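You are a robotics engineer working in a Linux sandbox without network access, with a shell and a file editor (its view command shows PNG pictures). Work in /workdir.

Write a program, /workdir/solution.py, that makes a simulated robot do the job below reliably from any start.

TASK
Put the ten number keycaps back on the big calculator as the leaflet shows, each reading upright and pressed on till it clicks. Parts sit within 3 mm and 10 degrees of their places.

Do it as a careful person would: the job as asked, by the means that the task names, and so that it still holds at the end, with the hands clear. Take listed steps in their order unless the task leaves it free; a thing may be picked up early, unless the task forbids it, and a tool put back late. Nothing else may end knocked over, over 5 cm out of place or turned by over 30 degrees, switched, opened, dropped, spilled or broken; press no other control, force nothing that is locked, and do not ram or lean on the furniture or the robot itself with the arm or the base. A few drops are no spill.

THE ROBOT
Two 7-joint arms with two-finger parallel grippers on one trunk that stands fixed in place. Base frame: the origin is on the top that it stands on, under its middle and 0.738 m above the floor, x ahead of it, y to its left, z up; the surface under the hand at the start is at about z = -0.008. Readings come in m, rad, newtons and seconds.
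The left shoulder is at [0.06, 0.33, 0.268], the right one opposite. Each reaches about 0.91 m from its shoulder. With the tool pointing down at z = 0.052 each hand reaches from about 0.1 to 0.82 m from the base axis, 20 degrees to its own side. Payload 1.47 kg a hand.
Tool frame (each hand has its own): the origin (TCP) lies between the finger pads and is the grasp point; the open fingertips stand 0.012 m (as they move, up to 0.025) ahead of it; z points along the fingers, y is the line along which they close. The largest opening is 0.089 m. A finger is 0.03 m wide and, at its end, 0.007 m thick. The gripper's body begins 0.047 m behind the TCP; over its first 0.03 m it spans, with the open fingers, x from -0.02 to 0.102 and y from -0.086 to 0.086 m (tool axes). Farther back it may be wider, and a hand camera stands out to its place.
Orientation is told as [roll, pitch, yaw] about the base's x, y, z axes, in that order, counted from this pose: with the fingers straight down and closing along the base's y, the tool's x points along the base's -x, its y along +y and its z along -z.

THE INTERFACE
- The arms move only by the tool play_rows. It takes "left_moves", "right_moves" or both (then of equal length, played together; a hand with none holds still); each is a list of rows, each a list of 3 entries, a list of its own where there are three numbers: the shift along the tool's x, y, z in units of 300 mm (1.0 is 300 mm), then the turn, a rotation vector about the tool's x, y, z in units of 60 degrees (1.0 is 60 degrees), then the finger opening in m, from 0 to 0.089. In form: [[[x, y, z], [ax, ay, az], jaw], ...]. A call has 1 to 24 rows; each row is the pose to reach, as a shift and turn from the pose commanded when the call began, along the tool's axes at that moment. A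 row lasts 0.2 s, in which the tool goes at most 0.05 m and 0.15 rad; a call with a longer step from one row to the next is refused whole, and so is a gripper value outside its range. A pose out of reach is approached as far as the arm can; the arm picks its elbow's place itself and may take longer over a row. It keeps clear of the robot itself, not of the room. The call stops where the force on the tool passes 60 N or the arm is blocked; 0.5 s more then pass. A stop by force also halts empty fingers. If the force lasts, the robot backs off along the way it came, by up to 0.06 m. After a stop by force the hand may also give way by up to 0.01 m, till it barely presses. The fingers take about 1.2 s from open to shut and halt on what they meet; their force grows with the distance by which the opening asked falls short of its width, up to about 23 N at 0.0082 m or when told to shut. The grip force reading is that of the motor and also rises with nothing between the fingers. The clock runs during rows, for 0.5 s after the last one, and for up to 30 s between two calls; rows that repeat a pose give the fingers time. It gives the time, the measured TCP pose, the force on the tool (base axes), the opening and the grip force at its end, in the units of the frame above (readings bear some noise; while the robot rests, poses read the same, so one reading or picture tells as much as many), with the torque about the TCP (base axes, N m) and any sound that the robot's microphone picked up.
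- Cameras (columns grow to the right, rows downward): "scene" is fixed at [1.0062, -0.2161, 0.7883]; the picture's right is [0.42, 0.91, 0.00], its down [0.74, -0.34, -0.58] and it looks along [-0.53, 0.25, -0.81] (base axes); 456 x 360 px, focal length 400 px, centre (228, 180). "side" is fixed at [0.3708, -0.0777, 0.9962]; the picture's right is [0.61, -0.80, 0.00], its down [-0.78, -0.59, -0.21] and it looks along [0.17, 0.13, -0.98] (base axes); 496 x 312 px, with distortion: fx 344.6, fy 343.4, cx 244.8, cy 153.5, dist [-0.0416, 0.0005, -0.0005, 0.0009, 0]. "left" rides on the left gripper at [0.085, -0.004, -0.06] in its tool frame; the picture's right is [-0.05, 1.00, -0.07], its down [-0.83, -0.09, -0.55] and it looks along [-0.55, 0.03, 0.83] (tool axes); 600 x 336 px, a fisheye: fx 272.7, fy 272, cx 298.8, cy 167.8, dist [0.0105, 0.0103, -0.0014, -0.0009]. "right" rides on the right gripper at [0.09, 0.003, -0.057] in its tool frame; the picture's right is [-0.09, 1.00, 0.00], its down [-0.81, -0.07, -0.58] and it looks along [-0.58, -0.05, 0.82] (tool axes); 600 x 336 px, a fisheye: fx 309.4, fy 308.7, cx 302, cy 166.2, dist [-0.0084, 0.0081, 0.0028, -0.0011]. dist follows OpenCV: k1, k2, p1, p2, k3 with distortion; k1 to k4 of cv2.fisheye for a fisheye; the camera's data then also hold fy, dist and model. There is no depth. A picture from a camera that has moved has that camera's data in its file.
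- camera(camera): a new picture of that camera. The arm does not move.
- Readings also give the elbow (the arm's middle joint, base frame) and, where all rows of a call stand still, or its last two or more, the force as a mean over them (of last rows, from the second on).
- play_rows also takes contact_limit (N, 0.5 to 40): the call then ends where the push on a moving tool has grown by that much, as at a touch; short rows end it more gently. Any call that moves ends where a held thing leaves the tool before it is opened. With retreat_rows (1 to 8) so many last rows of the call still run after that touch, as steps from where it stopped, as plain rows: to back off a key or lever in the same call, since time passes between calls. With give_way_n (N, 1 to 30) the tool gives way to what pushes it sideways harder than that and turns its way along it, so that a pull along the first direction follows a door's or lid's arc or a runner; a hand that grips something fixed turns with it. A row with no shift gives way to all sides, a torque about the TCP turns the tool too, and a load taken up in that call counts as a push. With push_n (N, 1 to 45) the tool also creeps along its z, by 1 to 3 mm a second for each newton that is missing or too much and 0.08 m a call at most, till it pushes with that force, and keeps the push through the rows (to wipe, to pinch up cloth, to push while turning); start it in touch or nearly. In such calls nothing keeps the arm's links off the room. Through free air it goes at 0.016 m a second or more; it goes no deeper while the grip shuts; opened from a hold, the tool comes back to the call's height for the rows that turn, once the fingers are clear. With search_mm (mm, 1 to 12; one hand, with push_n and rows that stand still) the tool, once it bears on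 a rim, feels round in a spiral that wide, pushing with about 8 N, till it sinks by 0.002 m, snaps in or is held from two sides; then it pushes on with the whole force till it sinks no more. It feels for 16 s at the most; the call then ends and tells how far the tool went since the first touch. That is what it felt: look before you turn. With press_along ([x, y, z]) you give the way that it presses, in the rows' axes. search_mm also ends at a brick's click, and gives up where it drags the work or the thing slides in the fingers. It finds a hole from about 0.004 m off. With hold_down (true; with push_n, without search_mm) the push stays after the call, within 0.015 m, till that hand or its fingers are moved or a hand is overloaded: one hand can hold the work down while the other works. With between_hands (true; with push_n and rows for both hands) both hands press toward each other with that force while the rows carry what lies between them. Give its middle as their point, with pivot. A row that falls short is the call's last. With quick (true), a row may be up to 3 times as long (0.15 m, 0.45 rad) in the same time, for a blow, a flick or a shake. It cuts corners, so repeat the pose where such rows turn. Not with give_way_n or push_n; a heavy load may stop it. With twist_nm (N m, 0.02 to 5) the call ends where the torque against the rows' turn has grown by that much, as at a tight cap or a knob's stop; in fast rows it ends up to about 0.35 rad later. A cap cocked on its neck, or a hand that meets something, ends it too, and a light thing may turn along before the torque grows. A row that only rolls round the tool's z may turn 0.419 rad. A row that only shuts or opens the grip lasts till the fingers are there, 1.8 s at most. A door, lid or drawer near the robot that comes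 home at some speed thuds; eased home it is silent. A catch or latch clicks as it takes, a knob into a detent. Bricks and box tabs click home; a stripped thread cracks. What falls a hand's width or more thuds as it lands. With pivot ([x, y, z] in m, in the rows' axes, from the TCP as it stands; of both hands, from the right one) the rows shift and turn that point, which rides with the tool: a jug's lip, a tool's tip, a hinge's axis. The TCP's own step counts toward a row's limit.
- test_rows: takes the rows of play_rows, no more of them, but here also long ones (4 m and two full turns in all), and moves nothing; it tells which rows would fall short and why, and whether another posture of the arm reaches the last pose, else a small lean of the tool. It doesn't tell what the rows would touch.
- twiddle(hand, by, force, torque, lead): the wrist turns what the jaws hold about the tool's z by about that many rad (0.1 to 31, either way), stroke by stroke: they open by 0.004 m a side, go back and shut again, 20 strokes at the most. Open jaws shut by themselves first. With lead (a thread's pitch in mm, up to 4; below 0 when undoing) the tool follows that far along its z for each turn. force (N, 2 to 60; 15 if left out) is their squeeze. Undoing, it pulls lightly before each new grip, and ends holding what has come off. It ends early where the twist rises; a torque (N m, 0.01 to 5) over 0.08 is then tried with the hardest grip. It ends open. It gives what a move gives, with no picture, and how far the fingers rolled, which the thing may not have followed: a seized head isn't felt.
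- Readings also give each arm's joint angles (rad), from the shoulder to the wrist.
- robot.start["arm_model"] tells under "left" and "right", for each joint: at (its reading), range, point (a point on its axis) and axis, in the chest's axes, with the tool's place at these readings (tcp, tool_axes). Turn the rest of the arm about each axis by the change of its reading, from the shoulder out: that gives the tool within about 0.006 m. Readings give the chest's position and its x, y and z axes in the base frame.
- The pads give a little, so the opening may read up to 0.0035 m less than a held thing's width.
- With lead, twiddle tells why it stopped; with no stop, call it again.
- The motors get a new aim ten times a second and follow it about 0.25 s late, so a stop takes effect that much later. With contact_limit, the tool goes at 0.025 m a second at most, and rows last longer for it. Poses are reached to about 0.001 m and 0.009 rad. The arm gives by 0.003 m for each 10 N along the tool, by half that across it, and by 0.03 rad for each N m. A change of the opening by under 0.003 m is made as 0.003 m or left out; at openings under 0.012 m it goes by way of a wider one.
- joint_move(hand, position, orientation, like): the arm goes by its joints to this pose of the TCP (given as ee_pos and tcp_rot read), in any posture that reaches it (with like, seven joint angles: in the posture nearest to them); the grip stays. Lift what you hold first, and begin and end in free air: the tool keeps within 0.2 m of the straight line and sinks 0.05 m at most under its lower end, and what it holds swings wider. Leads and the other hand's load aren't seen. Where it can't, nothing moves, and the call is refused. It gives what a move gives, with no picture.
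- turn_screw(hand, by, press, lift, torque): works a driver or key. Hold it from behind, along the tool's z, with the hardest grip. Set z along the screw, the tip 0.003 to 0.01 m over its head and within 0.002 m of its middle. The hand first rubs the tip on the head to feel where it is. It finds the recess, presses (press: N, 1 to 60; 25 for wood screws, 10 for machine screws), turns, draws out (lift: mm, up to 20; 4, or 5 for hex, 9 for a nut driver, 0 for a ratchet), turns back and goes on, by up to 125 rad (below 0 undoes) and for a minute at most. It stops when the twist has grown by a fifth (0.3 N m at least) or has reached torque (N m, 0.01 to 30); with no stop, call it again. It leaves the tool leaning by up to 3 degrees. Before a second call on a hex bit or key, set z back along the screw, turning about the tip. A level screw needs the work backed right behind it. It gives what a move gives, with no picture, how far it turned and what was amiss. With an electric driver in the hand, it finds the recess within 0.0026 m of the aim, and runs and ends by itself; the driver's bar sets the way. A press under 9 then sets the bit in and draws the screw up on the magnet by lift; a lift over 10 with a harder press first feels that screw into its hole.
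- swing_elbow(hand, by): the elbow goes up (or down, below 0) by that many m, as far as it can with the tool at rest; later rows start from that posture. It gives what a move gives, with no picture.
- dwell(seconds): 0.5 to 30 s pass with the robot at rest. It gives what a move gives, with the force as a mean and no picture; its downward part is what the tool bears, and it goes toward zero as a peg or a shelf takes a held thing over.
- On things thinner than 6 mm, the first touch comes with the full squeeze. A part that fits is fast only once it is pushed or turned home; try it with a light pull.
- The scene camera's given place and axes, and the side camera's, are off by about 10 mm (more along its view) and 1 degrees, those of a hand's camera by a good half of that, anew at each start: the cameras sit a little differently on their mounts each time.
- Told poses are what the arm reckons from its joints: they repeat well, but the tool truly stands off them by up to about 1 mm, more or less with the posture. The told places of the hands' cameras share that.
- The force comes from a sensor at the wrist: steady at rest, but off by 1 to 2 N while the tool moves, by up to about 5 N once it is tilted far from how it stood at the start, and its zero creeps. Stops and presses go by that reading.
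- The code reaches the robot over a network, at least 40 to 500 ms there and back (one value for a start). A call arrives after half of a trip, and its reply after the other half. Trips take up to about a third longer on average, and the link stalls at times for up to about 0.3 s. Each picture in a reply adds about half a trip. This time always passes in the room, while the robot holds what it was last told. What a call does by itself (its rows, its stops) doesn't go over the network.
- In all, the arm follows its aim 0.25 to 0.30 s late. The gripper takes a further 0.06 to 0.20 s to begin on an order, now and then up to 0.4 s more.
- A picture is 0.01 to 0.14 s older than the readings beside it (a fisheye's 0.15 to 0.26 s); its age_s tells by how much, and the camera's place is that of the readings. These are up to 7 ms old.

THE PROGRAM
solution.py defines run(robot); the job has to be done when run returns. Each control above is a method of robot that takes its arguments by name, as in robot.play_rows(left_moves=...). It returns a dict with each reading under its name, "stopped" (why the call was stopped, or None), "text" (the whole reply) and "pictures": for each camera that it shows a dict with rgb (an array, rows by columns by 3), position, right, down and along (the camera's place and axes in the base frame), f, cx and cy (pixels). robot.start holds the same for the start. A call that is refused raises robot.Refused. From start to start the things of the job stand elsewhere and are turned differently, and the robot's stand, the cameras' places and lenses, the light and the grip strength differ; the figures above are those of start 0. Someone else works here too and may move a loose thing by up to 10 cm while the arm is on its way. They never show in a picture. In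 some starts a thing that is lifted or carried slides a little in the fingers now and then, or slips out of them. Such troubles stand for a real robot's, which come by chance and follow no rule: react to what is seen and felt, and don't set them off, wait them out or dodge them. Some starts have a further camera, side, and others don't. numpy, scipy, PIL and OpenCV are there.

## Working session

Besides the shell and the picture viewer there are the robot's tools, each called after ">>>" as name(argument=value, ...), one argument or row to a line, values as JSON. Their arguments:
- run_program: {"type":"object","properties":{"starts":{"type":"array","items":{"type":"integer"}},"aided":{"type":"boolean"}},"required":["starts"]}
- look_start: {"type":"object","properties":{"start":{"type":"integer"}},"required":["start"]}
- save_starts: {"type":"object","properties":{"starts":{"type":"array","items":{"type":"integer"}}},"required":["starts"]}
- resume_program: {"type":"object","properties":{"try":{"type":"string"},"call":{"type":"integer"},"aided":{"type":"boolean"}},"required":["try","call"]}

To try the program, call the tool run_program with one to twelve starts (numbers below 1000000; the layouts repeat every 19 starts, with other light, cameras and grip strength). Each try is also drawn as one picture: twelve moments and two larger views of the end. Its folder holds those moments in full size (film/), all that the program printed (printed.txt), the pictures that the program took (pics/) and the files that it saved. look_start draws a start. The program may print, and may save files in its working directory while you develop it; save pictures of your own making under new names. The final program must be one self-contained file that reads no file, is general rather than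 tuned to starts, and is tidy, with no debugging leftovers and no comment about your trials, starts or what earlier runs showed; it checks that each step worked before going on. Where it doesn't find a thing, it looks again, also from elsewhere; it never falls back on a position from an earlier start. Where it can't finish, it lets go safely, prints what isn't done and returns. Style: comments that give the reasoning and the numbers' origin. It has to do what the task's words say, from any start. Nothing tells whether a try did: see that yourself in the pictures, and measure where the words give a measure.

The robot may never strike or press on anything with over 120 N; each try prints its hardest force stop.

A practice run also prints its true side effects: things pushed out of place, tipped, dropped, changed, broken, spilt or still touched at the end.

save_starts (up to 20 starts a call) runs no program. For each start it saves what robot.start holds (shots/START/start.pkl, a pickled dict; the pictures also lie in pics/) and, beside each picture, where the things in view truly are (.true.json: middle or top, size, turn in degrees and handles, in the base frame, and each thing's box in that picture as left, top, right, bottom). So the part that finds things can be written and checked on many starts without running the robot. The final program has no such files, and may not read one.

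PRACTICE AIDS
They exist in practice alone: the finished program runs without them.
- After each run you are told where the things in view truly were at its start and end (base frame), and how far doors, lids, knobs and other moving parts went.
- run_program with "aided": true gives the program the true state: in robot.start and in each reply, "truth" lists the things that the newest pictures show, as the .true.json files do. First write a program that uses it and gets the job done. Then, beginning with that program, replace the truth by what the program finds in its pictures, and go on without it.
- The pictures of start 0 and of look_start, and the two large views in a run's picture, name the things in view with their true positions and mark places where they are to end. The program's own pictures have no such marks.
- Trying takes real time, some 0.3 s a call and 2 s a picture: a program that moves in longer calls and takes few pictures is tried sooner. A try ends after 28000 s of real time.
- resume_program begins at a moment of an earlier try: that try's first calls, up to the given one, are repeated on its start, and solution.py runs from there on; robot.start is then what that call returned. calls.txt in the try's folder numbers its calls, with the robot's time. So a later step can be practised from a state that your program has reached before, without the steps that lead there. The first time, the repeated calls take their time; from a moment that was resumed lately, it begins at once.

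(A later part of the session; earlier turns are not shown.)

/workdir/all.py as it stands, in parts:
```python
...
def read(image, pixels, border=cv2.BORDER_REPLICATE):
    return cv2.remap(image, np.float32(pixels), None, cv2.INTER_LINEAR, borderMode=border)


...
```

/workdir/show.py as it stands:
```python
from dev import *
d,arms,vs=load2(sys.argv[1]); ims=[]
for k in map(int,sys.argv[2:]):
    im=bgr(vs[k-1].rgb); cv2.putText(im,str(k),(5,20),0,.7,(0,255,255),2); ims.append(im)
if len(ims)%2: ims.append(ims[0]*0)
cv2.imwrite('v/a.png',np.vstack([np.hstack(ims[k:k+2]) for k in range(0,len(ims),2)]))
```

```bash
cd /workdir && python3 show.py 030_start65 122 123 124 125; grep -n "choose_plan\|pick \|lift\|CHAOS\|fit \|WRONG\|lay_down" runs/030_start54/trace.txt | cut -c1-200 | head -120
```

```text
184:[ 225    438s v 48]     choose_plan  -> Plan(7.4 left [1, -1] stem=False open34 in-tool[ 4. -0. 23.] goal[287. 283.  29.] lean-15 q7 0.0>0.1) 
188:[ 233    454s v 49]       pick  Cap(9 0.93 sup0.61 m0.80 at[212.8 294.8   6.5] tilt0 yaw79) Plan(7.4 left [1, -1] stem=False open34 in-tool[ 4. -0. 23.] goal[287. 283.  29.] lean-15 q7 0.0>0.1) vi
190:[ 236    457s v 50]       lift  left [ 0.3 -0.2  0. ] -> True T[214.9 294.6  34.6]y-9.5 F[ 0.1  0.  -0.2] w19.6
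196:[ 242    468s v 50]       lay_down  left T[287.3 282.8  28.5]y-0.0 [ 0.157 -0.269  0.004  2.787  0.055  0.882  0.12 ] T[-0.  -2.1 23.2]y-90.0 -> True 
210:[ 255    490s v 53]     choose_plan  -> Plan(1.7 left [2] stem=True open34 in-tool[ 0.  -0.  22.6] goal[305.  20.  44.] lean0 q7 2.3>-0.6) 
215:[ 264    513s v 54]       pick  Cap(9 0.95 sup0.69 m0.89 at[284.8 283.    5.6] tilt0 yaw90) Plan(1.7 left [2] stem=True open34 in-tool[ 0.  -0.  22.6] goal[305.  20.  44.] lean0 q7 2.3>-0.6) view 
217:[ 267    516s v 55]       lift  left [-0.1  0.   0. ] -> True T[284.8 282.1  32.9]y88.7 F[ 0.1 -0.1 -0.3] w18.9
222:[ 273    531s v 55]         CHAOS drop [0.005 0.018]
248:[ 300    580s v 60]     choose_plan  -> Plan(11.6 right [1, 5] stem=False open34 in-tool[12.  -0.  27.4] goal[ 318. -117.   28.] lean30 q7 0.1>2.0) 
252:[ 308    599s v 61]       pick  Cap(9 0.91 sup0.64 m0.80 at[318.   39.4  24.5] tilt91 yaw137) Plan(11.6 right [1, 5] stem=False open34 in-tool[12.  -0.  27.4] goal[ 318. -117.   28.] lean30 q7 0.1
254:[ 311    602s v 62]       lift  right [ 0.5 -0.5  0.1] -> True T[315.   36.8  59.7]y47.1 F[ 0.3 -0.2 -0.1] w19.6
260:[ 317    616s v 62]       lay_down  right T[ 317.9 -116.6   28.1]y-0.0 [ 0.604 -0.232  0.15   2.893 -1.321  0.327  2.001] T[ 0.  29.6 -4.5]y-90.0 -> True 
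274:[ 330    639s v 65]     choose_plan  -> Plan(1.2 right [2] stem=True open34 in-tool[ 0.  -0.  22.6] goal[306.  20.  44.] lean0 q7 -0.9>2.5) 
279:[ 339    657s v 66]       pick  Cap(9 0.95 sup0.71 m0.91 at[ 336.9 -116.5    5.5] tilt0 yaw89) Plan(1.2 right [2] stem=True open34 in-tool[ 0.  -0.  22.6] goal[306.  20.  44.] lean0 q7 -0.9>2.5) v
281:[ 342    660s v 67]       lift  right [0.6 0.  0.1] -> True T[ 336.2 -117.3   32.6]y89.3 F[ 0.5 -0.4 -0.3] w18.9
309:[ 364    698s v 69]   fit  9 -> True 
312:[ 364    698s v 69]     choose_plan  -> Plan(0.8 right [0] stem=True open34 in-tool[-0.   0.  22.6] goal[304.  47.  44.] lean0 q7 0.3>-0.6) 
317:[ 373    717s v 70]       pick  Cap(8 0.97 sup0.72 m0.93 at[ 298.4 -146.8    5. ] tilt0 yaw-158) Plan(0.8 right [0] stem=True open34 in-tool[-0.   0.  22.6] goal[304.  47.  44.] lean0 q7 0.3>-0.6)
319:[ 376    720s v 71]       lift  right [0.5 0.  0. ] -> True T[ 298.3 -146.5   33. ]y21.6 F[ 0.5  0.1 -0.2] w18.9
324:[ 381    731s v 71]         CHAOS drop [ 0.    -0.009]
349:[ 406    773s v 76]     choose_plan  -> Plan(14.1 left [10, 0, 0] stem=False open34 in-tool[-6.  -0.5 29.9] goal[304. 258.  33.] lean45 q7 0.3>-2.6) 
354:[ 415    804s v 77]       pick  Cap(8 0.93 sup0.74 m0.93 at[289.2  80.9  26.6] tilt54 yaw-114) Plan(14.1 left [10, 0, 0] stem=False open34 in-tool[-6.  -0.5 29.9] goal[304. 258.  33.] lean45 q7 0.
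356:[ 418    806s v 78]       lift  left [0.1 0.1 0.1] -> True T[294.3  77.3  62.6]y-29.7 F[ 0.1 -0.1  0. ] w19.6
362:[ 425    824s v 78]       lay_down  left T[304.  258.   32.9]y-150.0 [-0.993  0.424  0.941  2.364  0.043  1.219 -2.62 ] T[  1.6 -20.6  22.5]y80.3 -> True 
376:[ 438    846s v 81]     choose_plan  -> Plan(1.7 left [1] stem=True open34 in-tool[-0.  -0.  22.6] goal[304.  47.  44.] lean0 q7 0.9>-2.2) 
381:[ 447    867s v 82]       pick  Cap(8 0.97 sup0.72 m0.93 at[287.9 248.7   5.6] tilt0 yaw122) Plan(1.7 left [1] stem=True open34 in-tool[-0.  -0.  22.6] goal[304.  47.  44.] lean0 q7 0.9>-2.2) view
383:[ 450    870s v 83]       lift  left [0.  0.1 0. ] -> True T[286.2 248.   33.5]y32.1 F[0.1 0.1 0. ] w19.6
411:[ 472    909s v 85]   fit  8 -> True 
414:[ 472    909s v 85]     choose_plan  -> Plan(1.0 right [0] stem=True open34 in-tool[-0.   0.  22.6] goal[303.  75.  45.] lean0 q7 -0.3>-0.6) 
420:[ 482    932s v 86]       pick  Cap(7 0.98 sup0.77 m0.99 at[ 234.2 -115.3    5.2] tilt0 yaw-111) Plan(1.0 right [0] stem=True open34 in-tool[-0.   0.  22.6] goal[303.  75.  45.] lean0 q7 -0.3>-0.6
422:[ 485    935s v 87]       lift  right [ 0.8 -0.4  0.2] -> True T[ 234.6 -115.3   32.9]y69.1 F[ 0.6 -0.3 -0.2] w18.9
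448:[ 504    966s v 89]   fit  7 -> True 
451:[ 504    966s v 89]     choose_plan  -> Plan(6.0 left [1, -1] stem=False open27 in-tool[ 4. -0. 23.] goal[336. 313.  29.] lean-15 q7 1.5>1.1) 
456:[ 513    988s v 90]       pick  Cap(6 0.94 sup0.68 m0.88 at[420.3 238.    3.2] tilt0 yaw-163) Plan(6.0 left [1, -1] stem=False open27 in-tool[ 4. -0. 23.] goal[336. 313.  29.] lean-15 q7 1.5>1.1) 
458:[ 516    991s v 91]       lift  left [ 0.3  0.3 -0.2] -> True T[420.2 240.4  30.7]y106.8 F[ 0.2  0.4 -0.4] w19.6
464:[ 522   1003s v 91]       lay_down  left T[336.3 312.6  28.5]y90.0 [-0.138 -0.328  0.009  2.878  0.43   0.672  1.092] T[-0.  -2.1 23.2]y-90.0 -> True 
478:[ 535   1027s v 94]     choose_plan  -> Plan(1.5 left [2] stem=True open34 in-tool[ 0.  -0.  22.6] goal[279.  19.  44.] lean0 q7 -2.6>-0.6) 
483:[ 544   1046s v 95]       pick  Cap(6 0.93 sup0.65 m0.84 at[336.6 309.    6.5] tilt0 yaw-180) Plan(1.5 left [2] stem=True open34 in-tool[ 0.  -0.  22.6] goal[279.  19.  44.] lean0 q7 -2.6>-0.6) vi
485:[ 547   1049s v 96]       lift  left [0.2 0.1 0. ] -> True T[336.4 309.4  32.9]y-179.5 F[ 0.4  0.  -0.2] w18.9
513:[ 569   1086s v 98]   fit  6 -> True 
516:[ 569   1086s v 98]     choose_plan  -> Plan(2.6 right [3] stem=True open34 in-tool[ 6.   0.  22.6] goal[272.  45.  45.] lean0 q7 -0.8>1.0) 
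522:[ 579   1109s v 99]       pick  Cap(5 0.98 sup0.75 m0.97 at[317.4 -80.4   5.3] tilt0 yaw-2) Plan(2.6 right [3] stem=True open34 in-tool[ 6.   0.  22.6] goal[272.  45.  45.] lean0 q7 -0.8>1.0) view
524:[ 582   1112s v100]       lift  right [ 0.4 -0.6  0.1] -> True T[317.5 -86.2  33.3]y88.1 F[ 0.4 -0.5 -0.2] w19.6
529:[ 588   1126s v100]         CHAOS drop [-0. -0.]
565:[ 618   1175s v104]   fit  5 -> True 
568:[ 618   1175s v104]     choose_plan  -> Plan(6.8 left [1, 1] stem=False open34 in-tool[-4. -0. 23.] goal[275. 252.  29.] lean15 q7 2.2>2.4) 
573:[ 627   1200s v105]       pick  Cap(4 0.97 sup0.62 m0.83 at[214.7 241.9   6.1] tilt0 yaw-163) Plan(6.8 left [1, 1] stem=False open34 in-tool[-4. -0. 23.] goal[275. 252.  29.] lean15 q7 2.2>2.4) vi
575:[ 630   1202s v106]       lift  left [0.1 0.2 0.4] -> True T[215.6 239.5  34. ]y107.0 F[0.3 0.1 0.1] w19.6
581:[ 636   1214s v106]       lay_down  left T[274.7 252.2  28.5]y90.0 [ 0.574 -0.423 -0.004  2.933 -0.311  0.8    2.377] T[ 0.   2.1 23.2]y-90.0 -> True 
595:[ 649   1238s v109]     choose_plan  -> Plan(1.4 left [2] stem=True open34 in-tool[ 0.  -0.  22.6] goal[276.  73.  44.] lean0 q7 -2.3>-0.6) 
600:[ 658   1258s v110]       pick  Cap(4 0.96 sup0.56 m0.77 at[274.3 254.1   5.8] tilt0 yaw180) Plan(1.4 left [2] stem=True open34 in-tool[ 0.  -0.  22.6] goal[276.  73.  44.] lean0 q7 -2.3>-0.6) vie
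602:[ 661   1260s v111]       lift  left [0.3 0.3 0.2] -> True T[273.6 254.2  32.9]y-178.8 F[ 0.2  0.3 -0.1] w18.9
607:[ 667   1273s v111]         CHAOS drop [0. 0.]
645:[ 699   1329s v115]   fit  4 -> True 
648:[ 699   1329s v115]     choose_plan  -> Plan(6.2 right [3] stem=True open27 in-tool[ 6.   0.  22.6] goal[247.  17.  44.] lean0 q7 -1.0>1.0) 
653:[ 708   1350s v116]       pick  Cap(3 0.95 sup0.57 m0.78 at[ 250.5 -252.     5.6] tilt0 yaw17) Plan(6.2 right [3] stem=True open27 in-tool[ 6.   0.  22.6] goal[247.  17.  44.] lean0 q7 -1.0>1.0) v
655:[ 711   1353s v117]       lift  right [ 0.2 -0.8  0. ] -> True T[ 252.9 -256.6   33.7]y105.3 F[-0.1 -0.3 -0.1] w19.6
682:[ 732   1388s v119]   fit  3 -> True 
685:[ 732   1388s v119]     choose_plan  -> Plan(1.7 right [3] stem=True open34 in-tool[ 0.   0.  22.6] goal[251.  44.  44.] lean0 q7 -1.8>1.0) 
690:[ 741   1408s v120]       pick  Cap(2 0.97 sup0.75 m0.96 at[ 264.4 -221.5    5.4] tilt0 yaw68) Plan(1.7 right [3] stem=True open34 in-tool[ 0.   0.  22.6] goal[251.  44.  44.] lean0 q7 -1.8>1.0) v
692:[ 744   1411s v121]       lift  right [ 0.4 -0.7  0.2] -> True T[ 265.5 -219.9   32.7]y159.0 F[ 0.3 -0.6  0. ] w19.6
697:[ 750   1427s v121]         CHAOS drop [-0.012 -0.044]
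751:[ 820   1568s v135]     choose_plan  -> Plan(14.2 right [12, 0, 0] stem=False open34 in-tool[-12.   -2.3  30.5] goal[ 242. -113.   45.] lean15 q7 1.0>1.4) 
756:[ 829   1597s v136]       pick  Cap(2 0.93 sup0.60 m0.79 at[238.3  -2.5  31.8] tilt46 yaw-68) Plan(14.2 right [12, 0, 0] stem=False open34 in-tool[-12.   -2.3  30.5] goal[ 242. -113.   45.] lean15
840:[ 953   1843s v161]         TRUE [238.  -2.  31.] tilt 47 yaw -69.0 point off [53. 61. -3.] WRONG
844:[ 953   1843s v161]     choose_plan  -> Plan(12.3 left [0, 8] stem=False open34 in-tool[ 0.  0. 25.] goal[281. -97.  30.] lean30 q7 0.8>0.1) 
848:[ 961   1862s v162]       pick  Cap(None 0.00 sup0.46 m0.45 at[286.9  47.6  38.7] tilt128 yaw6) Plan(12.3 left [0, 8] stem=False open34 in-tool[ 0.  0. 25.] goal[281. -97.  30.] lean30 q7 0.8>0.1)
897:[1023   1983s v174]     choose_plan  -> Plan(14.2 right [0, 0, 0] stem=False open34 in-tool[12.   1.9 30.5] goal[ 241. -112.   45.] lean-15 q7 -2.1>-1.7) 
902:[1032   2010s v175]       pick  Cap(2 0.95 sup0.59 m0.79 at[238.3  -2.2  31.7] tilt47 yaw-68) Plan(14.2 right [0, 0, 0] stem=False open34 in-tool[12.   1.9 30.5] goal[ 241. -112.   45.] lean-15 q7
991:[1166   2283s v202]         TRUE [238.  -2.  31.] tilt 47 yaw -69.0 point off [54. 61. -3.] WRONG
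995:[1166   2283s v202]     choose_plan  -> Plan(12.4 left [2, 8] stem=False open34 in-tool[ 0.  0. 25.] goal[278. -97.  30.] lean30 q7 0.8>0.1) 
999:[1174   2302s v203]       pick  Cap(None 0.00 sup0.45 m0.43 at[285.2  47.9  36.6] tilt128 yaw-173) Plan(12.4 left [2, 8] stem=False open34 in-tool[ 0.  0. 25.] goal[278. -97.  30.] lean30 q7 0.8>0
1188:[1447   2846s v259]     choose_plan  -> Plan(14.3 left [1, 2, 0] stem=False open34 in-tool[-12.   -1.3  26.1] goal[ 219. -108.   31.] lean-15 q7 -2.4>-1.5) 
1192:[1455   2871s v260]       pick  Cap(2 0.94 sup0.61 m0.80 at[238.1  -1.6  31.8] tilt47 yaw-68) Plan(14.3 left [1, 2, 0] stem=False open34 in-tool[-12.   -1.3  26.1] goal[ 219. -108.   31.] lean-15
1482:[1879   3722s v348]     choose_plan  -> Plan(14.6 right [1, 2, 0] stem=False open34 in-tool[-12.   -1.2  26. ] goal[ 219. -108.   31.] lean-15 q7 -2.5>-1.7) 
1487:[1888   3749s v349]       pick  Cap(2 0.92 sup0.59 m0.78 at[237.9  -1.1  31.7] tilt46 yaw-68) Plan(14.6 right [1, 2, 0] stem=False open34 in-tool[-12.   -1.2  26. ] goal[ 219. -108.   31.] lean-1
1489:[1891   3752s v350]       lift  right [ 0.6 -2.  -0.8] -> True T[240.8   1.1  65. ]y-165.0 F[ 0.6 -1.8 -0.7] w21.3
1495:[1897   3766s v350]       lay_down  right T[ 219.1 -107.9   31.4]y180.0 [ 1.01  -0.456  0.021  3.02  -0.472  0.487 -1.703] T[  9.9 -15.8  21.8]y-84.4 -> True 
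1509:[1910   3787s v353]     choose_plan  -> Plan(1.2 left [3] stem=True open34 in-tool[ 0.   0.  22.6] goal[251.  45.  45.] lean0 q7 1.0>1.0) 
1515:[1920   3818s v354]       pick  Cap(2 0.96 sup0.78 m0.98 at[ 237.7 -110.4    6. ] tilt0 yaw-100) Plan(1.2 left [3] stem=True open34 in-tool[ 0.   0.  22.6] goal[251.  45.  45.] lean0 q7 1.0>1.0) 
1517:[1923   3821s v355]       lift  left [0.3 1.1 0.3] -> True T[ 238.3 -109.9   33. ]y-8.0 F[0.2 1.  0.1] w20.1
1544:[1943   3854s v357]   fit  2 -> True 
1547:[1943   3854s v357]     choose_plan  -> Plan(1.8 left [2] stem=True open26 in-tool[ 3.  -0.  22.6] goal[249.  76.  45.] lean0 q7 -0.5>-0.6) 
1552:[1952   3872s v358]       pick  Cap(1 0.96 sup0.62 m0.82 at[354.7 243.8   6.3] tilt0 yaw-42) Plan(1.8 left [2] stem=True open26 in-tool[ 3.  -0.  22.6] goal[249.  76.  45.] lean0 q7 -0.5>-0.6) vi
1554:[1955   3875s v359]       lift  left [0.1 1.1 0.3] -> True T[353.6 247.5  33.6]y-41.5 F[0.2 1.2 0. ] w18.9
1559:[1960   3887s v359]         CHAOS drop [-0.037 -0.037]
1638:[2074   4102s v382]         TRUE [149.  35.   1.] tilt 0 yaw -121.0 point off [115.  -3.  27.] WRONG
1642:[2074   4102s v382]     choose_plan  -> Plan(12.2 right [0, 8] stem=False open34 in-tool[ 0.  0. 25.] goal[ 249. -106.   30.] lean30 q7 0.9>2.4) 
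1647:[2083   4127s v383]       pick  Cap(None 0.00 sup0.45 m0.43 at[259.5  19.6  36.6] tilt127 yaw6) Plan(12.2 right [0, 8] stem=False open34 in-tool[ 0.  0. 25.] goal[ 249. -106.   30.] lean30 q7 0.9
1892:[2440   4810s v457]     choose_plan  -> Plan(9.6 right [1, 2] stem=False open34 in-tool[-12.  -0.  21.] goal[ 245. -109.   30.] lean30 q7 -2.3>-2.3) 
1896:[2448   4831s v458]       pick  Cap(1 0.98 sup0.63 m0.84 at[148.8  35.    1.5] tilt0 yaw-121) Plan(9.6 right [1, 2] stem=False open34 in-tool[-12.  -0.  21.] goal[ 245. -109.   30.] lean30 q7 -2.
1898:[2451   4834s v459]       lift  right [ 0.9 -2.  -1.3] -> True T[149.2  35.   30.8]y149.2 F[ 0.7 -2.  -1.4] w19.6
1904:[2457   4846s v459]       lay_down  right T[ 244.6 -108.7   29.5]y120.0 [ 0.454 -0.255  0.013  2.874  0.833  0.746 -2.316] T[ 0.   0.1 24.1]y-90.0 -> True 
1918:[2470   4867s v462]     choose_plan  -> Plan(1.8 right [1] stem=True open34 in-tool[-0.  -0.  22.6] goal[249.  73.  44.] lean0 q7 -1.2>-2.1) 
1923:[2479   4885s v463]       pick  Cap(1 0.96 sup0.72 m0.92 at[ 244.9 -108.1    5.5] tilt0 yaw-151) Plan(1.8 right [1] stem=True open34 in-tool[-0.  -0.  22.6] goal[249.  73.  44.] lean0 q7 -1.2>-2.
1925:[2482   4888s v464]       lift  right [ 0.6 -1.7 -1.2] -> True T[ 244.4 -108.6   33.2]y120.6 F[ 1.2 -1.9 -1.4] w19.6
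1955:[2505   4924s v466]   fit  1 -> True 
1958:[2505   4924s v466]     choose_plan  -> Plan(9.5 left [1, 2] stem=False open27 in-tool[-4. -0. 25.] goal[285. 383.  29.] lean30 q7 2.5>2.4) 
1963:[2514   4948s v467]       pick  Cap(0 0.94 sup0.56 m0.76 at[224.8 427.3   6. ] tilt0 yaw-153) Plan(9.5 left [1, 2] stem=False open27 in-tool[-4. -0. 25.] goal[285. 383.  29.] lean30 q7 2.5>2.4) v
1965:[2517   4952s v468]       lift  left [0.  1.3 1.1] -> True T[229.7 421.   34.6]y119.1 F[-0.1  1.2  0.8] w19.6
1971:[2523   4963s v468]       lay_down  left T[284.8 382.8  29. ]y90.0 [ 0.258 -0.41   0.006  2.992 -0.7    0.842  2.383] T[ 0.   9.  23.6]y-90.0 -> True 
1985:[2536   4987s v471]     choose_plan  -> Plan(1.7 left [2] stem=True open34 in-tool[ 0.  -0.  22.6] goal[223.  72.  44.] lean0 q7 2.4>-0.5) 
1990:[2545   5008s v472]       pick  Cap(0 0.96 sup0.62 m0.83 at[284.9 388.    5.8] tilt0 yaw180) Plan(1.7 left [2] stem=True open34 in-tool[ 0.  -0.  22.6] goal[223.  72.  44.] lean0 q7 2.4>-0.5) vie
1992:[2548   5011s v473]       lift  left [0.1 1.5 0.8] -> True T[284.4 387.8  32.9]y-180.0 F[0.  1.6 0.4] w18.9
1997:[2555   5030s v473]         CHAOS drop [0.015 0.044]
2088:[2689   5287s v500]         TRUE [264. 182.   5.] tilt 90 yaw 3.0 point off [  28. -121.   23.] WRONG
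2092:[2689   5287s v500]     choose_plan  -> Plan(12.1 right [0, 8] stem=False open34 in-tool[ 0.  0. 25.] goal[ 276. -101.   30.] lean30 q7 0.8>2.3) 
2097:[2698   5314s v501]       pick  Cap(None 0.00 sup0.44 m0.43 at[286.5  48.5  38.4] tilt129 yaw5) Plan(12.1 right [0, 8] stem=False open34 in-tool[ 0.  0. 25.] goal[ 276. -101.   30.] lean30 q7 0.8
2174:[2812   5529s v524]         TRUE [264. 182.   5.] tilt 90 yaw 3.0 point off [  26. -122.   23.] WRONG
2178:[2812   5529s v524]     choose_plan  -> Plan(12.1 right [2, 8] stem=False open34 in-tool[ 0.  0. 25.] goal[ 274. -102.   30.] lean30 q7 0.8>2.3) 
2183:[2821   5556s v525]       pick  Cap(None 0.00 sup0.44 m0.43 at[285.2  48.4  36.8] tilt128 yaw-174) Plan(12.1 right [2, 8] stem=False open34 in-tool[ 0.  0. 25.] goal[ 274. -102.   30.] lean30 q7 
2296:[2989   5872s v559]         TRUE [264. 182.   5.] tilt 90 yaw 3.0 point off [  36. -120.   23.] WRONG
2300:[2989   5872s v559]     choose_plan  -> Plan(9.5 right [0, 5] stem=False open34 in-tool[-0.   0.  27.4] goal[ 312. -124.   29.] lean45 q7 -1.3>-2.6) 
2303:[2994   5885s v560]       pick  Cap(None 0.00 sup0.45 m0.44 at[302.8  49.6  38.5] tilt106 yaw161) Plan(9.5 right [0, 5] stem=False open34 in-tool[-0.   0.  27.4] goal[ 312. -124.   29.] lean45 q7
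2441:[3197   6273s v601]     choose_plan  -> Plan(12.5 left [0, 6] stem=False open34 in-tool[ 0.  0. 30.] goal[301. 277.  24.] lean60 q7 0.7>-2.5) 
2445:[3205   6292s v602]       pick  Cap(None 0.71 sup0.62 m0.78 at[263.9 182.2   5.5] tilt91 yaw35) Plan(12.5 left [0, 6] stem=False open34 in-tool[ 0.  0. 30.] goal[301. 277.  24.] lean60 q7 0.7>-2.
2447:[3208   6295s v603]       lift  left [0.  1.7 1.1] -> True T[264.5 182.8  40.7]y6.4 F[0.1 1.6 1. ] w18.9
2453:[3215   6311s v603]       lay_down  left T[301.4 276.6  24.5]y-120.0 [-1.33   0.606  0.903  2.417  0.177  1.189 -2.541] T[30.  0.  0.]y180.0 -> True 
2467:[3228   6332s v606]     choose_plan  -> Plan(2.2 left [3] stem=True open34 in-tool[ 0.   0.  22.6] goal[223.  71.  44.] lean0 q7 2.4>1.1) 
2472:[3237   6355s v607]       pick  Cap(0 0.96 sup0.69 m0.90 at[288.6 254.    5.4] tilt0 yaw61) Plan(2.2 left [3] stem=True open34 in-tool[ 0.   0.  22.6] goal[223.  71.  44.] lean0 q7 2.4>1.1) view 
```

View /workdir/v/a.png

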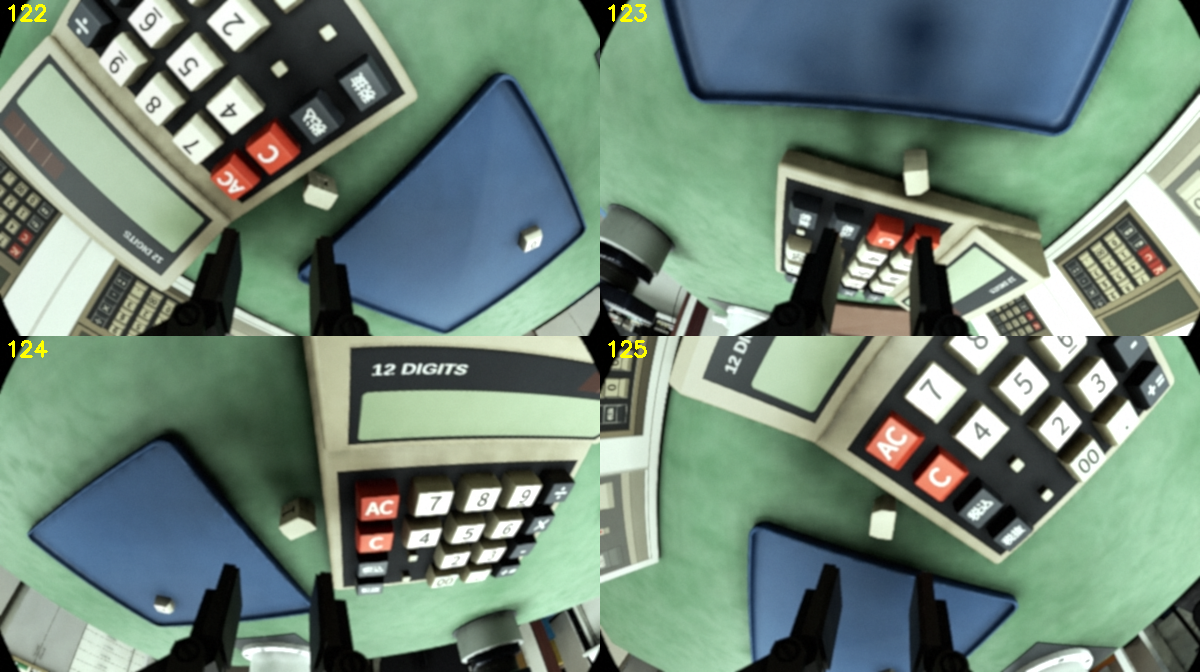

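```bash
cd /workdir && sed -n 752,850p runs/030_start54/trace.txt | grep -v "transfer\|look " | cut -c1-220; echo; sed -n 1997,2100p runs/030_start54/trace.txt | grep "changed_spots\|identify\|inspect\|search\|take_stock" | cut -c1-200; cat src/e_caps.py
```

```text
[ 829   1597s v136]         set_jaw right 0 -> None T[251.2  -4.8  64.8]y0.3 F[-0.5 -4.   6.9] w7.1
[ 829   1597s v136]       pick  Cap(2 0.93 sup0.60 m0.79 at[238.3  -2.5  31.8] tilt46 yaw-68) Plan(14.2 right [12, 0, 0] stem=False open34 in-tool[-12.   -2.3  30.5] goal[ 242. -113.   45.] lean15 q7 1.0>1.4) view -> Fal
[ 830   1600s v136]         set_jaw right 0.0340 -> None T[251.2  -4.4  66.4]y0.4 F[-0.2 -0.4 -0.3] w34.0
[ 832   1603s v136]         set_jaw right 0.0340 -> None T[250.7  -5.  101.7]y-0.1 F[-0.1 -0.6 -0.5] w34.0
[ 832   1603s v136]       let_go  right 0.0340 -> None 
[ 832   1603s v136]     move_cap  Cap(2 0.93 sup0.60 m0.79 at[238.3  -2.5  31.8] tilt46 yaw-68) Plan(14.2 right [12, 0, 0] stem=False open34 in-tool[-12.   -2.3  30.5] goal[ 242. -113.   45.] lean15 q7 1.0>1.4) -> False 
[ 836   1610s v137]         track_keypad  view -> True T[277.7  45.7  -4.4]y-86.7 share 1.00
[ 836   1610s v137]         changed_spots  -> ([0.231 0.001 0.028],[0.302 0.034 0.028],[0.279 0.059 0.028],[0.301 0.06  0.028]) 
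[ 840   1616s v138]           find_face_up  -> Cap(None 0.56 sup0.23 m0.23 at[237.7  15.9  24.9] tilt0 yaw-176) 
[ 855   1642s v141]           find_any_pose  -> Cap(2 0.96 sup0.62 m0.83 at[238.3  -2.1  31.1] tilt48 yaw-70) 
[ 855   1642s v141]         identify  [0.231 0.001 0.028] view -> None 
[ 855   1642s v141]         TRUE [238.  -2.  31.] tilt 47 yaw -69.0 point off [-7.  3. -3.] 
[ 860   1654s v142]           find_face_up  -> Cap(None 0.67 sup0.26 m0.33 at[303.6  45.9  24.9] tilt0 yaw-66) 
[ 865   1664s v143]         identify  [0.302 0.034 0.028] view -> None 
[ 865   1664s v143]         TRUE [238.  -2.  31.] tilt 47 yaw -69.0 point off [65. 36. -3.] 
[ 871   1676s v144]         track_keypad  view -> True T[277.9  46.   -4. ]y-86.5 share 0.99
[ 871   1676s v144]         changed_spots  -> ([ 0.24  -0.002  0.029],[0.321 0.07  0.029],[0.297 0.034 0.029]) 
[ 875   1682s v145]           find_face_up  -> Cap(None 0.54 sup0.07 m0.07 at[241.8  11.1  24.9] tilt0 yaw47) 
[ 890   1709s v148]           find_any_pose  -> Cap(2 0.93 sup0.59 m0.78 at[238.4  -2.4  31.4] tilt47 yaw-70) 
[ 890   1709s v148]         identify  [ 0.24  -0.002  0.028] view -> None 
[ 890   1709s v148]         TRUE [238.  -2.  31.] tilt 47 yaw -69.0 point off [ 2. -0. -3.] 
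[ 895   1721s v149]           find_face_up  -> Cap(None 0.69 sup0.10 m0.17 at[315.4  75.   24.9] tilt0 yaw-177) 
[ 910   1750s v152]           find_any_pose  -> Cap(None 0.58 sup0.31 m0.32 at[303.5  74.5  40.6] tilt72 yaw-5) 
[ 910   1750s v152]         identify  [0.321 0.07  0.028] view -> None 
[ 910   1750s v152]         TRUE [238.  -2.  31.] tilt 47 yaw -69.0 point off [83. 73. -3.] 
[ 914   1760s v153]         track_keypad  view -> True T[277.6  45.6  -4. ]y-86.6 share 1.00
[ 914   1760s v153]         changed_spots  -> ([ 0.24  -0.003  0.029],[0.291 0.059 0.029],[0.294 0.032 0.029],[0.324 0.056 0.029]) 
[ 918   1766s v154]           find_face_up  -> Cap(None 0.55 sup0.11 m0.11 at[241.8  12.6  24.9] tilt0 yaw33) 
[ 933   1802s v157]           find_any_pose  -> Cap(2 0.95 sup0.60 m0.80 at[238.3  -2.2  31.5] tilt46 yaw-68) 
[ 933   1802s v157]         identify  [ 0.24  -0.003  0.028] view -> None 
[ 933   1802s v157]         TRUE [238.  -2.  31.] tilt 47 yaw -69.0 point off [ 2. -0. -3.] 
[ 938   1816s v158]           find_face_up  -> Cap(None 0.62 sup0.25 m0.28 at[292.   47.2  24.9] tilt0 yaw-177) 
[ 953   1843s v161]           find_any_pose  -> Cap(None 0.00 sup0.46 m0.45 at[286.9  47.6  38.7] tilt128 yaw6) 
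[ 953   1843s v161]         identify  [0.291 0.059 0.028] view -> Cap(None 0.00 sup0.46 m0.45 at[286.9  47.6  38.7] tilt128 yaw6) 
[ 953   1843s v161]         TRUE [238.  -2.  31.] tilt 47 yaw -69.0 point off [53. 61. -3.] WRONG
[ 953   1843s v161]       search_calculator  -> None 
[ 953   1843s v161]     take_stock  ([ 0.251 -0.005  0.037],[ 0.238 -0.003  0.032]) -> None 
[ 953   1843s v161]     sits_on_stem  Cap(None 0.00 sup0.46 m0.45 at[286.9  47.6  38.7] tilt128 yaw6) 2 -> False 
[ 953   1843s v161]     choose_plan  -> Plan(12.3 left [0, 8] stem=False open34 in-tool[ 0.  0. 25.] goal[281. -97.  30.] lean30 q7 0.8>0.1) 
[ 961   1862s v162]         set_jaw left 0 -> None T[290.8  47.5  63.9]y4.8 F[0.3 0.3 0.1] w0.0
[ 961   1862s v162]       pick  Cap(None 0.00 sup0.46 m0.45 at[286.9  47.6  38.7] tilt128 yaw6) Plan(12.3 left [0, 8] stem=False open34 in-tool[ 0.  0. 25.] goal[281. -97.  30.] lean30 q7 0.8>0.1) view -> False 
[ 962   1864s v162]         set_jaw left 0.0340 -> None T[290.8  47.5  63.9]y4.8 F[0.2 0.4 0.1] w34.0
[ 964   1867s v162]         set_jaw left 0.0340 -> None T[295.7  48.4 103.2]y4.8 F[0.3 0.3 0.1] w34.0

[2562   5044s v474]         changed_spots  -> ([0.3   0.061 0.028],[0.277 0.06  0.028],[0.254 0.059 0.028],[0.302 0.035 0.028]) 
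[2581   5076s v478]         identify  [0.3   0.061 0.028] view -> None 
[2601   5114s v482]         identify  [0.277 0.06  0.028] view -> None 
[2607   5132s v483]         changed_spots  -> ([0.32  0.073 0.029],[0.297 0.035 0.029],[0.322 0.05  0.029],[0.279 0.06  0.029]) 
[2626   5165s v487]         identify  [0.32  0.073 0.028] view -> None 
[2646   5204s v491]         identify  [0.297 0.035 0.028] view -> None 
[2650   5215s v492]         changed_spots  -> ([0.265 0.033 0.029],[0.292 0.061 0.029],[0.263 0.057 0.029],[0.305 0.035 0.029]) 
[2669   5248s v496]         identify  [0.265 0.033 0.028] view -> None 
[2689   5287s v500]         identify  [0.292 0.061 0.028] view -> Cap(None 0.00 sup0.44 m0.43 at[286.5  48.5  38.4] tilt129 yaw5) 
[2689   5287s v500]       search_calculator  -> None 
[2689   5287s v500]     take_stock  ([0.238 0.116 0.072],[0.285 0.388 0.006]) -> None 
# ---------------------------------------------------------------- the caps

# A cap's axes: the origin in its middle, z through its top, y toward the head of its digit.
CAP_CORNERS = np.vstack([block(-CAP_HALF, [*CAP_HALF[:2], SKIRT - CAP_HALF[2]]),
                         grid([-0.00935, 0.00935], [-0.0065, 0.0093], [CAP_HALF[2]])])
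CAP_MARKS, FEW_CAP_MARKS = edges_of(CAP_CORNERS, 0.003), edges_of(CAP_CORNERS, 0.007)

# The digits' strokes on the top, traced from close views, in tenths of a mm.
STROKES = ("0,64 17,55 25,33 25,7 17,-16 0,-24 -16,-16 -24,7 -24,33 -16,55 0,64",
           "-15,57 4,63 4,-22 | -20,-22 24,-22",
           "-25,53 -10,64 8,63 20,50 19,30 0,3 -24,-22 25,-22",
           "-22,55 -5,65 12,62 21,47 15,30 -8,22 16,15 25,-3 16,-20 -4,-25 -26,-13",
           "14,-23 14,64 -27,4 28,4",
           "21,63 -15,63 -19,26 3,30 19,22 25,3 16,-18 -4,-25 -26,-14",
           "22,57 5,65 -13,57 -24,30 -23,2 -14,-18 3,-25 19,-16 25,4 18,23 0,27 -21,15"
           " | -27,-45 27,-45",
           "-25,63 24,63 7,35 -1,10 -4,-23",
           "-8,21 -24,5 -22,-15 0,-25 22,-17 25,2 12,18 -13,29 -21,47 -12,62 12,63 21,46 12,24",
           "-21,-17 -5,-25 13,-16 24,10 23,38 14,58 -3,65 -19,56 -25,36 -18,17 0,13 21,25"
           " | -27,-45 27,-45")
FACE_STEP, FACE_HALF = 0.0004, 0.0064
TOP_FACE = pose(position=(0, 0.0013, CAP_HALF[2]))
UNDERSIDE = pose(turn("x", np.pi), (0, 0, -CAP_HALF[2]))


def digit_drawing(strokes):
    size = len(steps(FACE_HALF, FACE_STEP))
    canvas = np.full((4 * size, 4 * size), 255, np.uint8)
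    for stroke in strokes.split("|"):
        points = np.array([point.split(",") for point in stroke.split()], float)
        cv2.polylines(canvas, [np.int32(points - 1e4 * TOP_FACE[:2, 3] + 2 * size)], False, 0, 11)
    return cv2.resize(cv2.GaussianBlur(np.float32(canvas), (0, 0), 4), (size, size))


def socket_drawing():
    inside = np.abs(steps(FACE_HALF, FACE_STEP)) < STEM_HALF
    return cv2.GaussianBlur(np.float32(~np.outer(inside, inside)), (0, 0), 1.5)


DIGITS, SOCKET = [digit_drawing(strokes) for strokes in STROKES], socket_drawing()


def match_face(view, face, drawings, reach, shaded=False):
    """For each drawing, its best match on a face's plane: (score, shift along the face)."""
    xs = steps(FACE_HALF + reach, FACE_STEP)
    grey = view.sample(plane(face, xs, xs))[0].mean(2)
    if shaded:
        # Closing wipes out the strokes and leaves the uneven light, which is divided out.
        grey = (grey + 8) / (cv2.morphologyEx(grey, cv2.MORPH_CLOSE, disc(9)) + 8)
    peaks = [peak(cv2.matchTemplate(grey, drawing, cv2.TM_CCOEFF_NORMED)) for drawing in drawings]
    return [(score, at * FACE_STEP) for score, at in peaks]


def read_face(views, face, drawings):
    """Each drawing's mean score over the views that show the face, and how well they show it."""
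    total, weights = np.zeros(len(drawings)), 0
    for view in views:
        facing = unit(view.camera[:3, 3] - face[:3, 3]) @ unit(face[:3, 2])
        if facing > 0.25 and view.sample(plane(face, [-0.004, 0.004], [-0.005, 0.005]))[1].all():
            total += facing * np.array([m[0] for m in match_face(view, face, drawings, 0.0008)])
            weights += facing
    return total / max(weights, 1e-9), min(1, weights)


class Cap:
    """A cap at a pose, judged against some views."""

    def __init__(self, T, scale, views):
        self.pose, self.scale, self.views = T, scale, views
        self.last_view = views[-1].number
        self.scores, top_seen = read_face(views, scaled(T, scale) @ TOP_FACE, DIGITS)
        socket, bottom_seen = read_face(views, scaled(T, scale) @ UNDERSIDE, [SOCKET])
        # The right digit scores about 0.95, a similar one up to 0.85, any other face 0.8.
        self.digit = int(self.scores.argmax()) if self.scores.max() > 0.83 else None
        self.support = edge_support(views, CAP_MARKS, [scaled(T, scale)])[0]
        self.merit = self.support + 0.5 * (top_seen * (self.scores.max() - 0.55)
                                           + bottom_seen * (socket[0] - 0.5))

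    @property
    def centre(self):
        return self.pose[:3, 3]

    @property
    def is_upright(self):
        return self.pose[2, 2] > np.cos(0.12)

    def refined(self, spread, reaches=(4, 3, 2)):
        """Fitted to the views' edges; `spread` says how far it may shift and turn."""
        step, _ = fit_edges(self.views, CAP_MARKS, lambda x: scaled(nudged(self.pose, x), self.scale),
                            np.zeros(6), spread, reaches)
        return Cap(nudged(self.pose, step), self.scale, self.views)


SLIDING = (0.002, 0.002, 1e-5, 1e-4, 1e-4, 0.1)
SHIFTING = (0.001, 0.001, 0.001, 1e-4, 1e-4, 1e-4)
SINKING = (0.0001, 0.0001, 0.003, 0.05, 0.05, 0.05)
FREE = (0.003, 0.003, 0.003, 0.2, 0.2, 0.2)


def find_face_up(view, guess, scale, reach, digits=range(10)):
    """The cap whose digit matches best in the plane of the guessed cap's top."""
    matches = []
    for angle in np.arange(0, 2 * np.pi, 0.14):
        T = scaled(guess @ level(0, 0, 0, angle), scale)
        matches += [(score, scaled(T @ level(*at, 0, 0), 1 / scale)) for score, at
                    in match_face(view, T @ TOP_FACE, [DIGITS[d] for d in digits], reach)]
    T = max(matches, key=lambda match: match[0])[1]
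    # 0 and 8 look the same after half a turn about their middle, 2 mm behind the cap's.
    caps = [Cap(P, scale, [view]).refined(SLIDING) for P in (T, T @ level(0, 0.004, 0, np.pi))]
    return max(caps, key=lambda cap: cap.scores.max() + 0.4 * cap.support)


def find_held(view, grasp, digit, scale):
    """The grasp that the view's own hand really has on a cap, or None if that cap isn't seen
    upright in it.  The pads square it up, but it may have slid along them."""
    view.valid[view.outline(apply(view.tool @ np.linalg.inv(grasp), CAP_CORNERS * 1.3))] = 1

    def place(x):
        return scaled(view.tool @ pose(position=[*x, 0]) @ np.linalg.inv(grasp), scale)

    _, at = match_face(view, place([0, 0]) @ TOP_FACE, [DIGITS[digit]], 0.007, shaded=True)[0]
    x, _ = fit_edges([view], CAP_MARKS, place, [at @ grasp[:2, 0], 0], [0.0003, 0.0002], (3, 2))
    scores = [m[0] for m in match_face(view, place(x) @ TOP_FACE, DIGITS, 0.0016, shaded=True)]
    if np.argmax(scores) != digit or scores[digit] < 0.6:
        return None
    return grasp @ pose(position=[*-x, 0])


def find_any_pose(views, centre, scale, boxes):
    """The pose of a cap that lies anyhow near a point, and not inside the boxes."""
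    turns = Rotation.from_quat(RANDOM.normal(size=(1500, 4))).as_matrix()
    spread = np.array([0.001] * 3 + [0.06] * 3)
    poses = narrow(views, FEW_CAP_MARKS, [scaled(pose(R, centre), scale) for R in turns], spread,
                   [(12, 4, 300), (25, 3, 100), (40, 2, 40), (50, 1.3, 12), (80, 0.8, 4)], boxes)
    # The cap is nearly a cube, so any of its faces may have been taken for the top.
    cube = [pose(R) for R in Rotation.create_group("O").as_matrix()]
    poses = narrow(views, FEW_CAP_MARKS, (poses[:, None] @ cube).reshape(-1, 4, 4), spread,
                   [(40, 1.5, 50), (40, 1, 30), (50, 0.6, 20)], boxes)
    caps = [Cap(T, scale, views).refined(FREE) for T in scaled(poses, 1 / scale)]
    return max(caps, key=lambda cap: cap.merit)
```

```bash
cd /workdir && for f in $(grep -l "held thing left" runs/0[123]*/trace.txt); do echo == $f; grep -n -B14 -A45 "STOPPED.*held thing left" $f | grep "choose_plan\|lift\|STOPPED\|carry\|TRUE\|HEARD" | cut -c1-230 | head -8; done
python3 - <<'E'
import glob,re,numpy as np
good=[];bad=[]
for f in glob.glob('/workdir/runs/0[23]*/trace.txt')+glob.glob('/workdir/runs/019*/trace.txt'):
    L=open(f).read().split('\n')
    for i,l in enumerate(L[:-1]):
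        m=re.search(r' identify .*-> Cap\((\w+) ([\d.]+) sup([\d.]+) m([\d.]+) at\[(.*?)\] tilt(\d+)',l)
        if m and 'TRUE' in L[i+1]:
            (bad if 'WRONG' in L[i+1] else good).append((float(m[4]),float(m[3]),m[1],int(m[6]),f.split('/')[3],m[5],L[i+1].split('TRUE')[1][:40]))
print(len(good),len(bad))
for g in sorted(good)[:14]: print('good',g)
for g in sorted(bad): print('bad',g)
E
```

```text
== runs/024_start43/trace.txt
494-[ 526    894s v 85]     choose_plan  -> Plan(3.5 left [3] stem=True open34 in-tool[-3.   0.  22.6] goal[233. 158.  41.] lean0 q7 0.9>0.9) 
503:[ 539    915s v 87]           STOPPED stopped in row 5 (left hand): the held thing left the tool; the commanded pose is now the measured one
504-[ 539    917s v 87]         carry  -> False T[144.6 -82.8  59.8]y-38.4 F[ 1.4 -0.3 -0.5] w0.0
518-[ 555    945s v 90]         TRUE [ 112. -136.   -3.] tilt 0 yaw 175.0 point off [0. 0. 6.] 
522-[ 555    945s v 90]     choose_plan  -> Plan(5.0 right [3] stem=True open34 in-tool[ 3.   0.  22.6] goal[227. 157.  41.] lean0 q7 2.5>1.1) 
540-[ 578    992s v 94]         TRUE [ 112. -136.   -3.] tilt 0 yaw 175.0 point off [-0. -1.  6.] 
544-[ 578    992s v 94]     choose_plan  -> Plan(5.6 left [2] stem=True open34 in-tool[ 0.  -0.  22.6] goal[230. 158.  41.] lean0 q7 -1.8>-0.7) 
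== runs/025_start54/trace.txt
893-[ 976   1876s v153]         TRUE [234.  63.  21.] tilt 180 yaw 67.0 point off [ 3. -1.  7.] 
897-[ 976   1876s v153]     choose_plan  -> Plan(24.9 right [18, 2, 0] stem=False open34 in-tool[-12.   -0.   24.5] goal[262. -94.  28.] lean-30 q7 -1.8>-0.8) 
903:[ 986   1898s v154]           STOPPED stopped in row 13 (right hand): the held thing left the tool; the commanded pose is now the measured one
904-[ 986   1902s v154]         carry  -> False T[181.4   0.1  70.3]y129.8 F[ 0.6 -1.2 -0.5] w0.0
923-[1012   1947s v159]         TRUE [183.  26.  31.] tilt 176 yaw 126.0 point off [ -4.   2. -24.] 
936-[1032   1989s v163]         TRUE [209.  12.  31.] tilt 4 yaw -53.0 point off [-24. -16. -24.] 
== runs/030_start66/trace.txt
147-[ 190    322s v 39]         TRUE [445. 219.   1.] tilt 0 yaw 8.0 point off [0. 1. 4.] 
151-[ 190    322s v 39]     choose_plan  -> Plan(3.8 left [3] stem=True open27 in-tool[ 6.   0.  22.6] goal[276.  55.  40.] lean0 q7 2.0>0.3) 
158-[ 202    343s v 41]       lift  left [0.6 0.2 0.2] -> True T[361.1 343.9  29.1]y118.4 F[ 0.7  0.  -0.1] w19.9
161:[ 204    348s v 41]           STOPPED stopped in row 10 (left hand): the held thing left the tool; the commanded pose is now the measured one
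162-[ 204    350s v 41]         carry  -> False T[295.4  75.6  60.1]y-20.2 F[1.4 0.4 0.1] w0.0
179-[ 222    383s v 44]         TRUE [321.  83.  17.] tilt 0 yaw -22.0 point off [-5.  1.  6.] 
183-[ 222    383s v 44]     choose_plan  -> Plan(8.9 left [2, -1] stem=False open26 in-tool[ 8. -0. 23.] goal[379. 238.  25.] lean-15 q7 0.2>-0.2) 
190-[ 234    404s v 46]       lift  left [0.9 0.7 0.4] -> True T[318.4  83.3  45.5]y-19.6 F[0.8 0.4 0.2] w19.2
== runs/030_start69/trace.txt
441-[ 475    800s v 80]     choose_plan  -> Plan(1.5 left [2] stem=True open34 in-tool[ 0.  -0.  22.6] goal[286. 121.  46.] lean0 q7 0.6>-1.3) 
447-[ 486    816s v 82]       lift  left [-0.3  0.   0.3] -> True T[283.2 275.4  42.8]y55.0 F[-0.3  0.   0.2] w19.1
450:[ 487    816s v 82]           STOPPED stopped in row 15 (left hand): the held thing left the tool; the commanded pose is now the measured one
451-[ 487    819s v 82]         carry  -> False T[290.4 196.   66.3]y-22.3 F[-0.4  0.1  0.4] w0.0
474-[ 517    877s v 87]         TRUE [270. 209.   6.] tilt 90 yaw -98.0 point off [ 1. -6. -1.] 
478-[ 517    877s v 87]     choose_plan  -> Plan(11.4 left [2, -4] stem=False open34 in-tool[-16.   0.  25.] goal[332. 300.  32.] lean-15 q7 2.7>1.7) 
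484-[ 528    899s v 89]       lift  left [-0.1 -0.1  0.5] -> True T[271.2 208.7  41.4]y84.6 F[-0.2 -0.2  0.2] w19.1
485-[ 529    902s v 89]         carry  -> True T[331.8 300.1  60.9]y120.0 F[-0.2 -0.1  0.5] w19.1
669 9
good (0.44, 0.47, 'None', 92, '030_start69', '270.5 208.8   6.2', ' [270. 209.   6.] tilt 90 yaw -98.0 poin')
good (0.56, 0.58, 'None', 89, '030_start65', '408.7 190.6   9.3', ' [409. 191.   9.] tilt 90 yaw 179.0 poin')
good (0.56, 0.62, 'None', 90, '019_start53', '215.1  30.    8.1', ' [215.  30.   8.] tilt 90 yaw -63.0 poin')
good (0.59, 0.55, 'None', 90, '030_start65', '351.3 159.8   9.6', ' [352. 160.   9.] tilt 90 yaw -167.0 poi')
good (0.6, 0.64, '1', 90, '030_start74', '274.8 218.    8.6', ' [275. 218.   8.] tilt 90 yaw 1.0 point ')
good (0.64, 0.51, 'None', 90, '030_start64', '371.9 -51.3  25.6', ' [372. -51.  25.] tilt 90 yaw -88.0 poin')
good (0.64, 0.64, '1', 91, '030_start74', '274.5 217.7   8.6', ' [275. 218.   8.] tilt 90 yaw 1.0 point ')
good (0.65, 0.65, 'None', 89, '030_start60', '326.3 -15.1  21. ', ' [327. -15.  21.] tilt 90 yaw 43.0 point')
good (0.66, 0.63, 'None', 89, '030_start72', '284.2 -93.5  29.5', ' [284. -94.  29.] tilt 90 yaw -147.0 poi')
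good (0.67, 0.47, '2', 0, '030_start62', '265.1 148.8  31. ', ' [265. 149.  30.] tilt 0 yaw -70.0 point')
good (0.67, 0.48, '0', 62, '025_start57', '526.2 -48.7  24.4', ' [526. -49.  24.] tilt 62 yaw 14.0 point')
good (0.67, 0.5, 'None', 89, '030_start69', '167.1 192.    6. ', ' [167. 192.   6.] tilt 90 yaw 19.0 point')
good (0.67, 0.54, 'None', 89, '030_start65', '117.2 104.8   9.3', ' [117. 105.   9.] tilt 90 yaw 46.0 point')
good (0.67, 0.57, 'None', 91, '030_start69', '231.7 -68.6   9.8', ' [232. -68.   9.] tilt 90 yaw 150.0 poin')
bad (0.43, 0.44, 'None', 128, '030_start54', '285.2  48.4  36.8', ' [264. 182.   5.] tilt 90 yaw 3.0 point ')
bad (0.43, 0.44, 'None', 129, '030_start54', '286.5  48.5  38.4', ' [264. 182.   5.] tilt 90 yaw 3.0 point ')
bad (0.43, 0.45, 'None', 127, '030_start54', '259.5  19.6  36.6', ' [149.  35.   1.] tilt 0 yaw -121.0 poin')
bad (0.43, 0.45, 'None', 128, '030_start54', '285.2  47.9  36.6', ' [238.  -2.  31.] tilt 47 yaw -69.0 poin')
bad (0.44, 0.45, 'None', 106, '030_start54', '302.8  49.6  38.5', ' [264. 182.   5.] tilt 90 yaw 3.0 point ')
bad (0.45, 0.46, 'None', 128, '030_start54', '286.9  47.6  38.7', ' [238.  -2.  31.] tilt 47 yaw -69.0 poin')
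bad (0.46, 0.44, 'None', 74, '030_start65', '323.6  61.7  42.7', ' [117. 105.   9.] tilt 90 yaw 46.0 point')
bad (0.48, 0.44, 'None', 95, '030_start65', '323.6  63.5  42.9', ' [117. 105.   9.] tilt 90 yaw 46.0 point')
bad (0.48, 0.53, 'None', 7, '030_start62', '254.9 162.2  29.4', ' [102. 184.  -3.] tilt 0 yaw -64.0 point')
```

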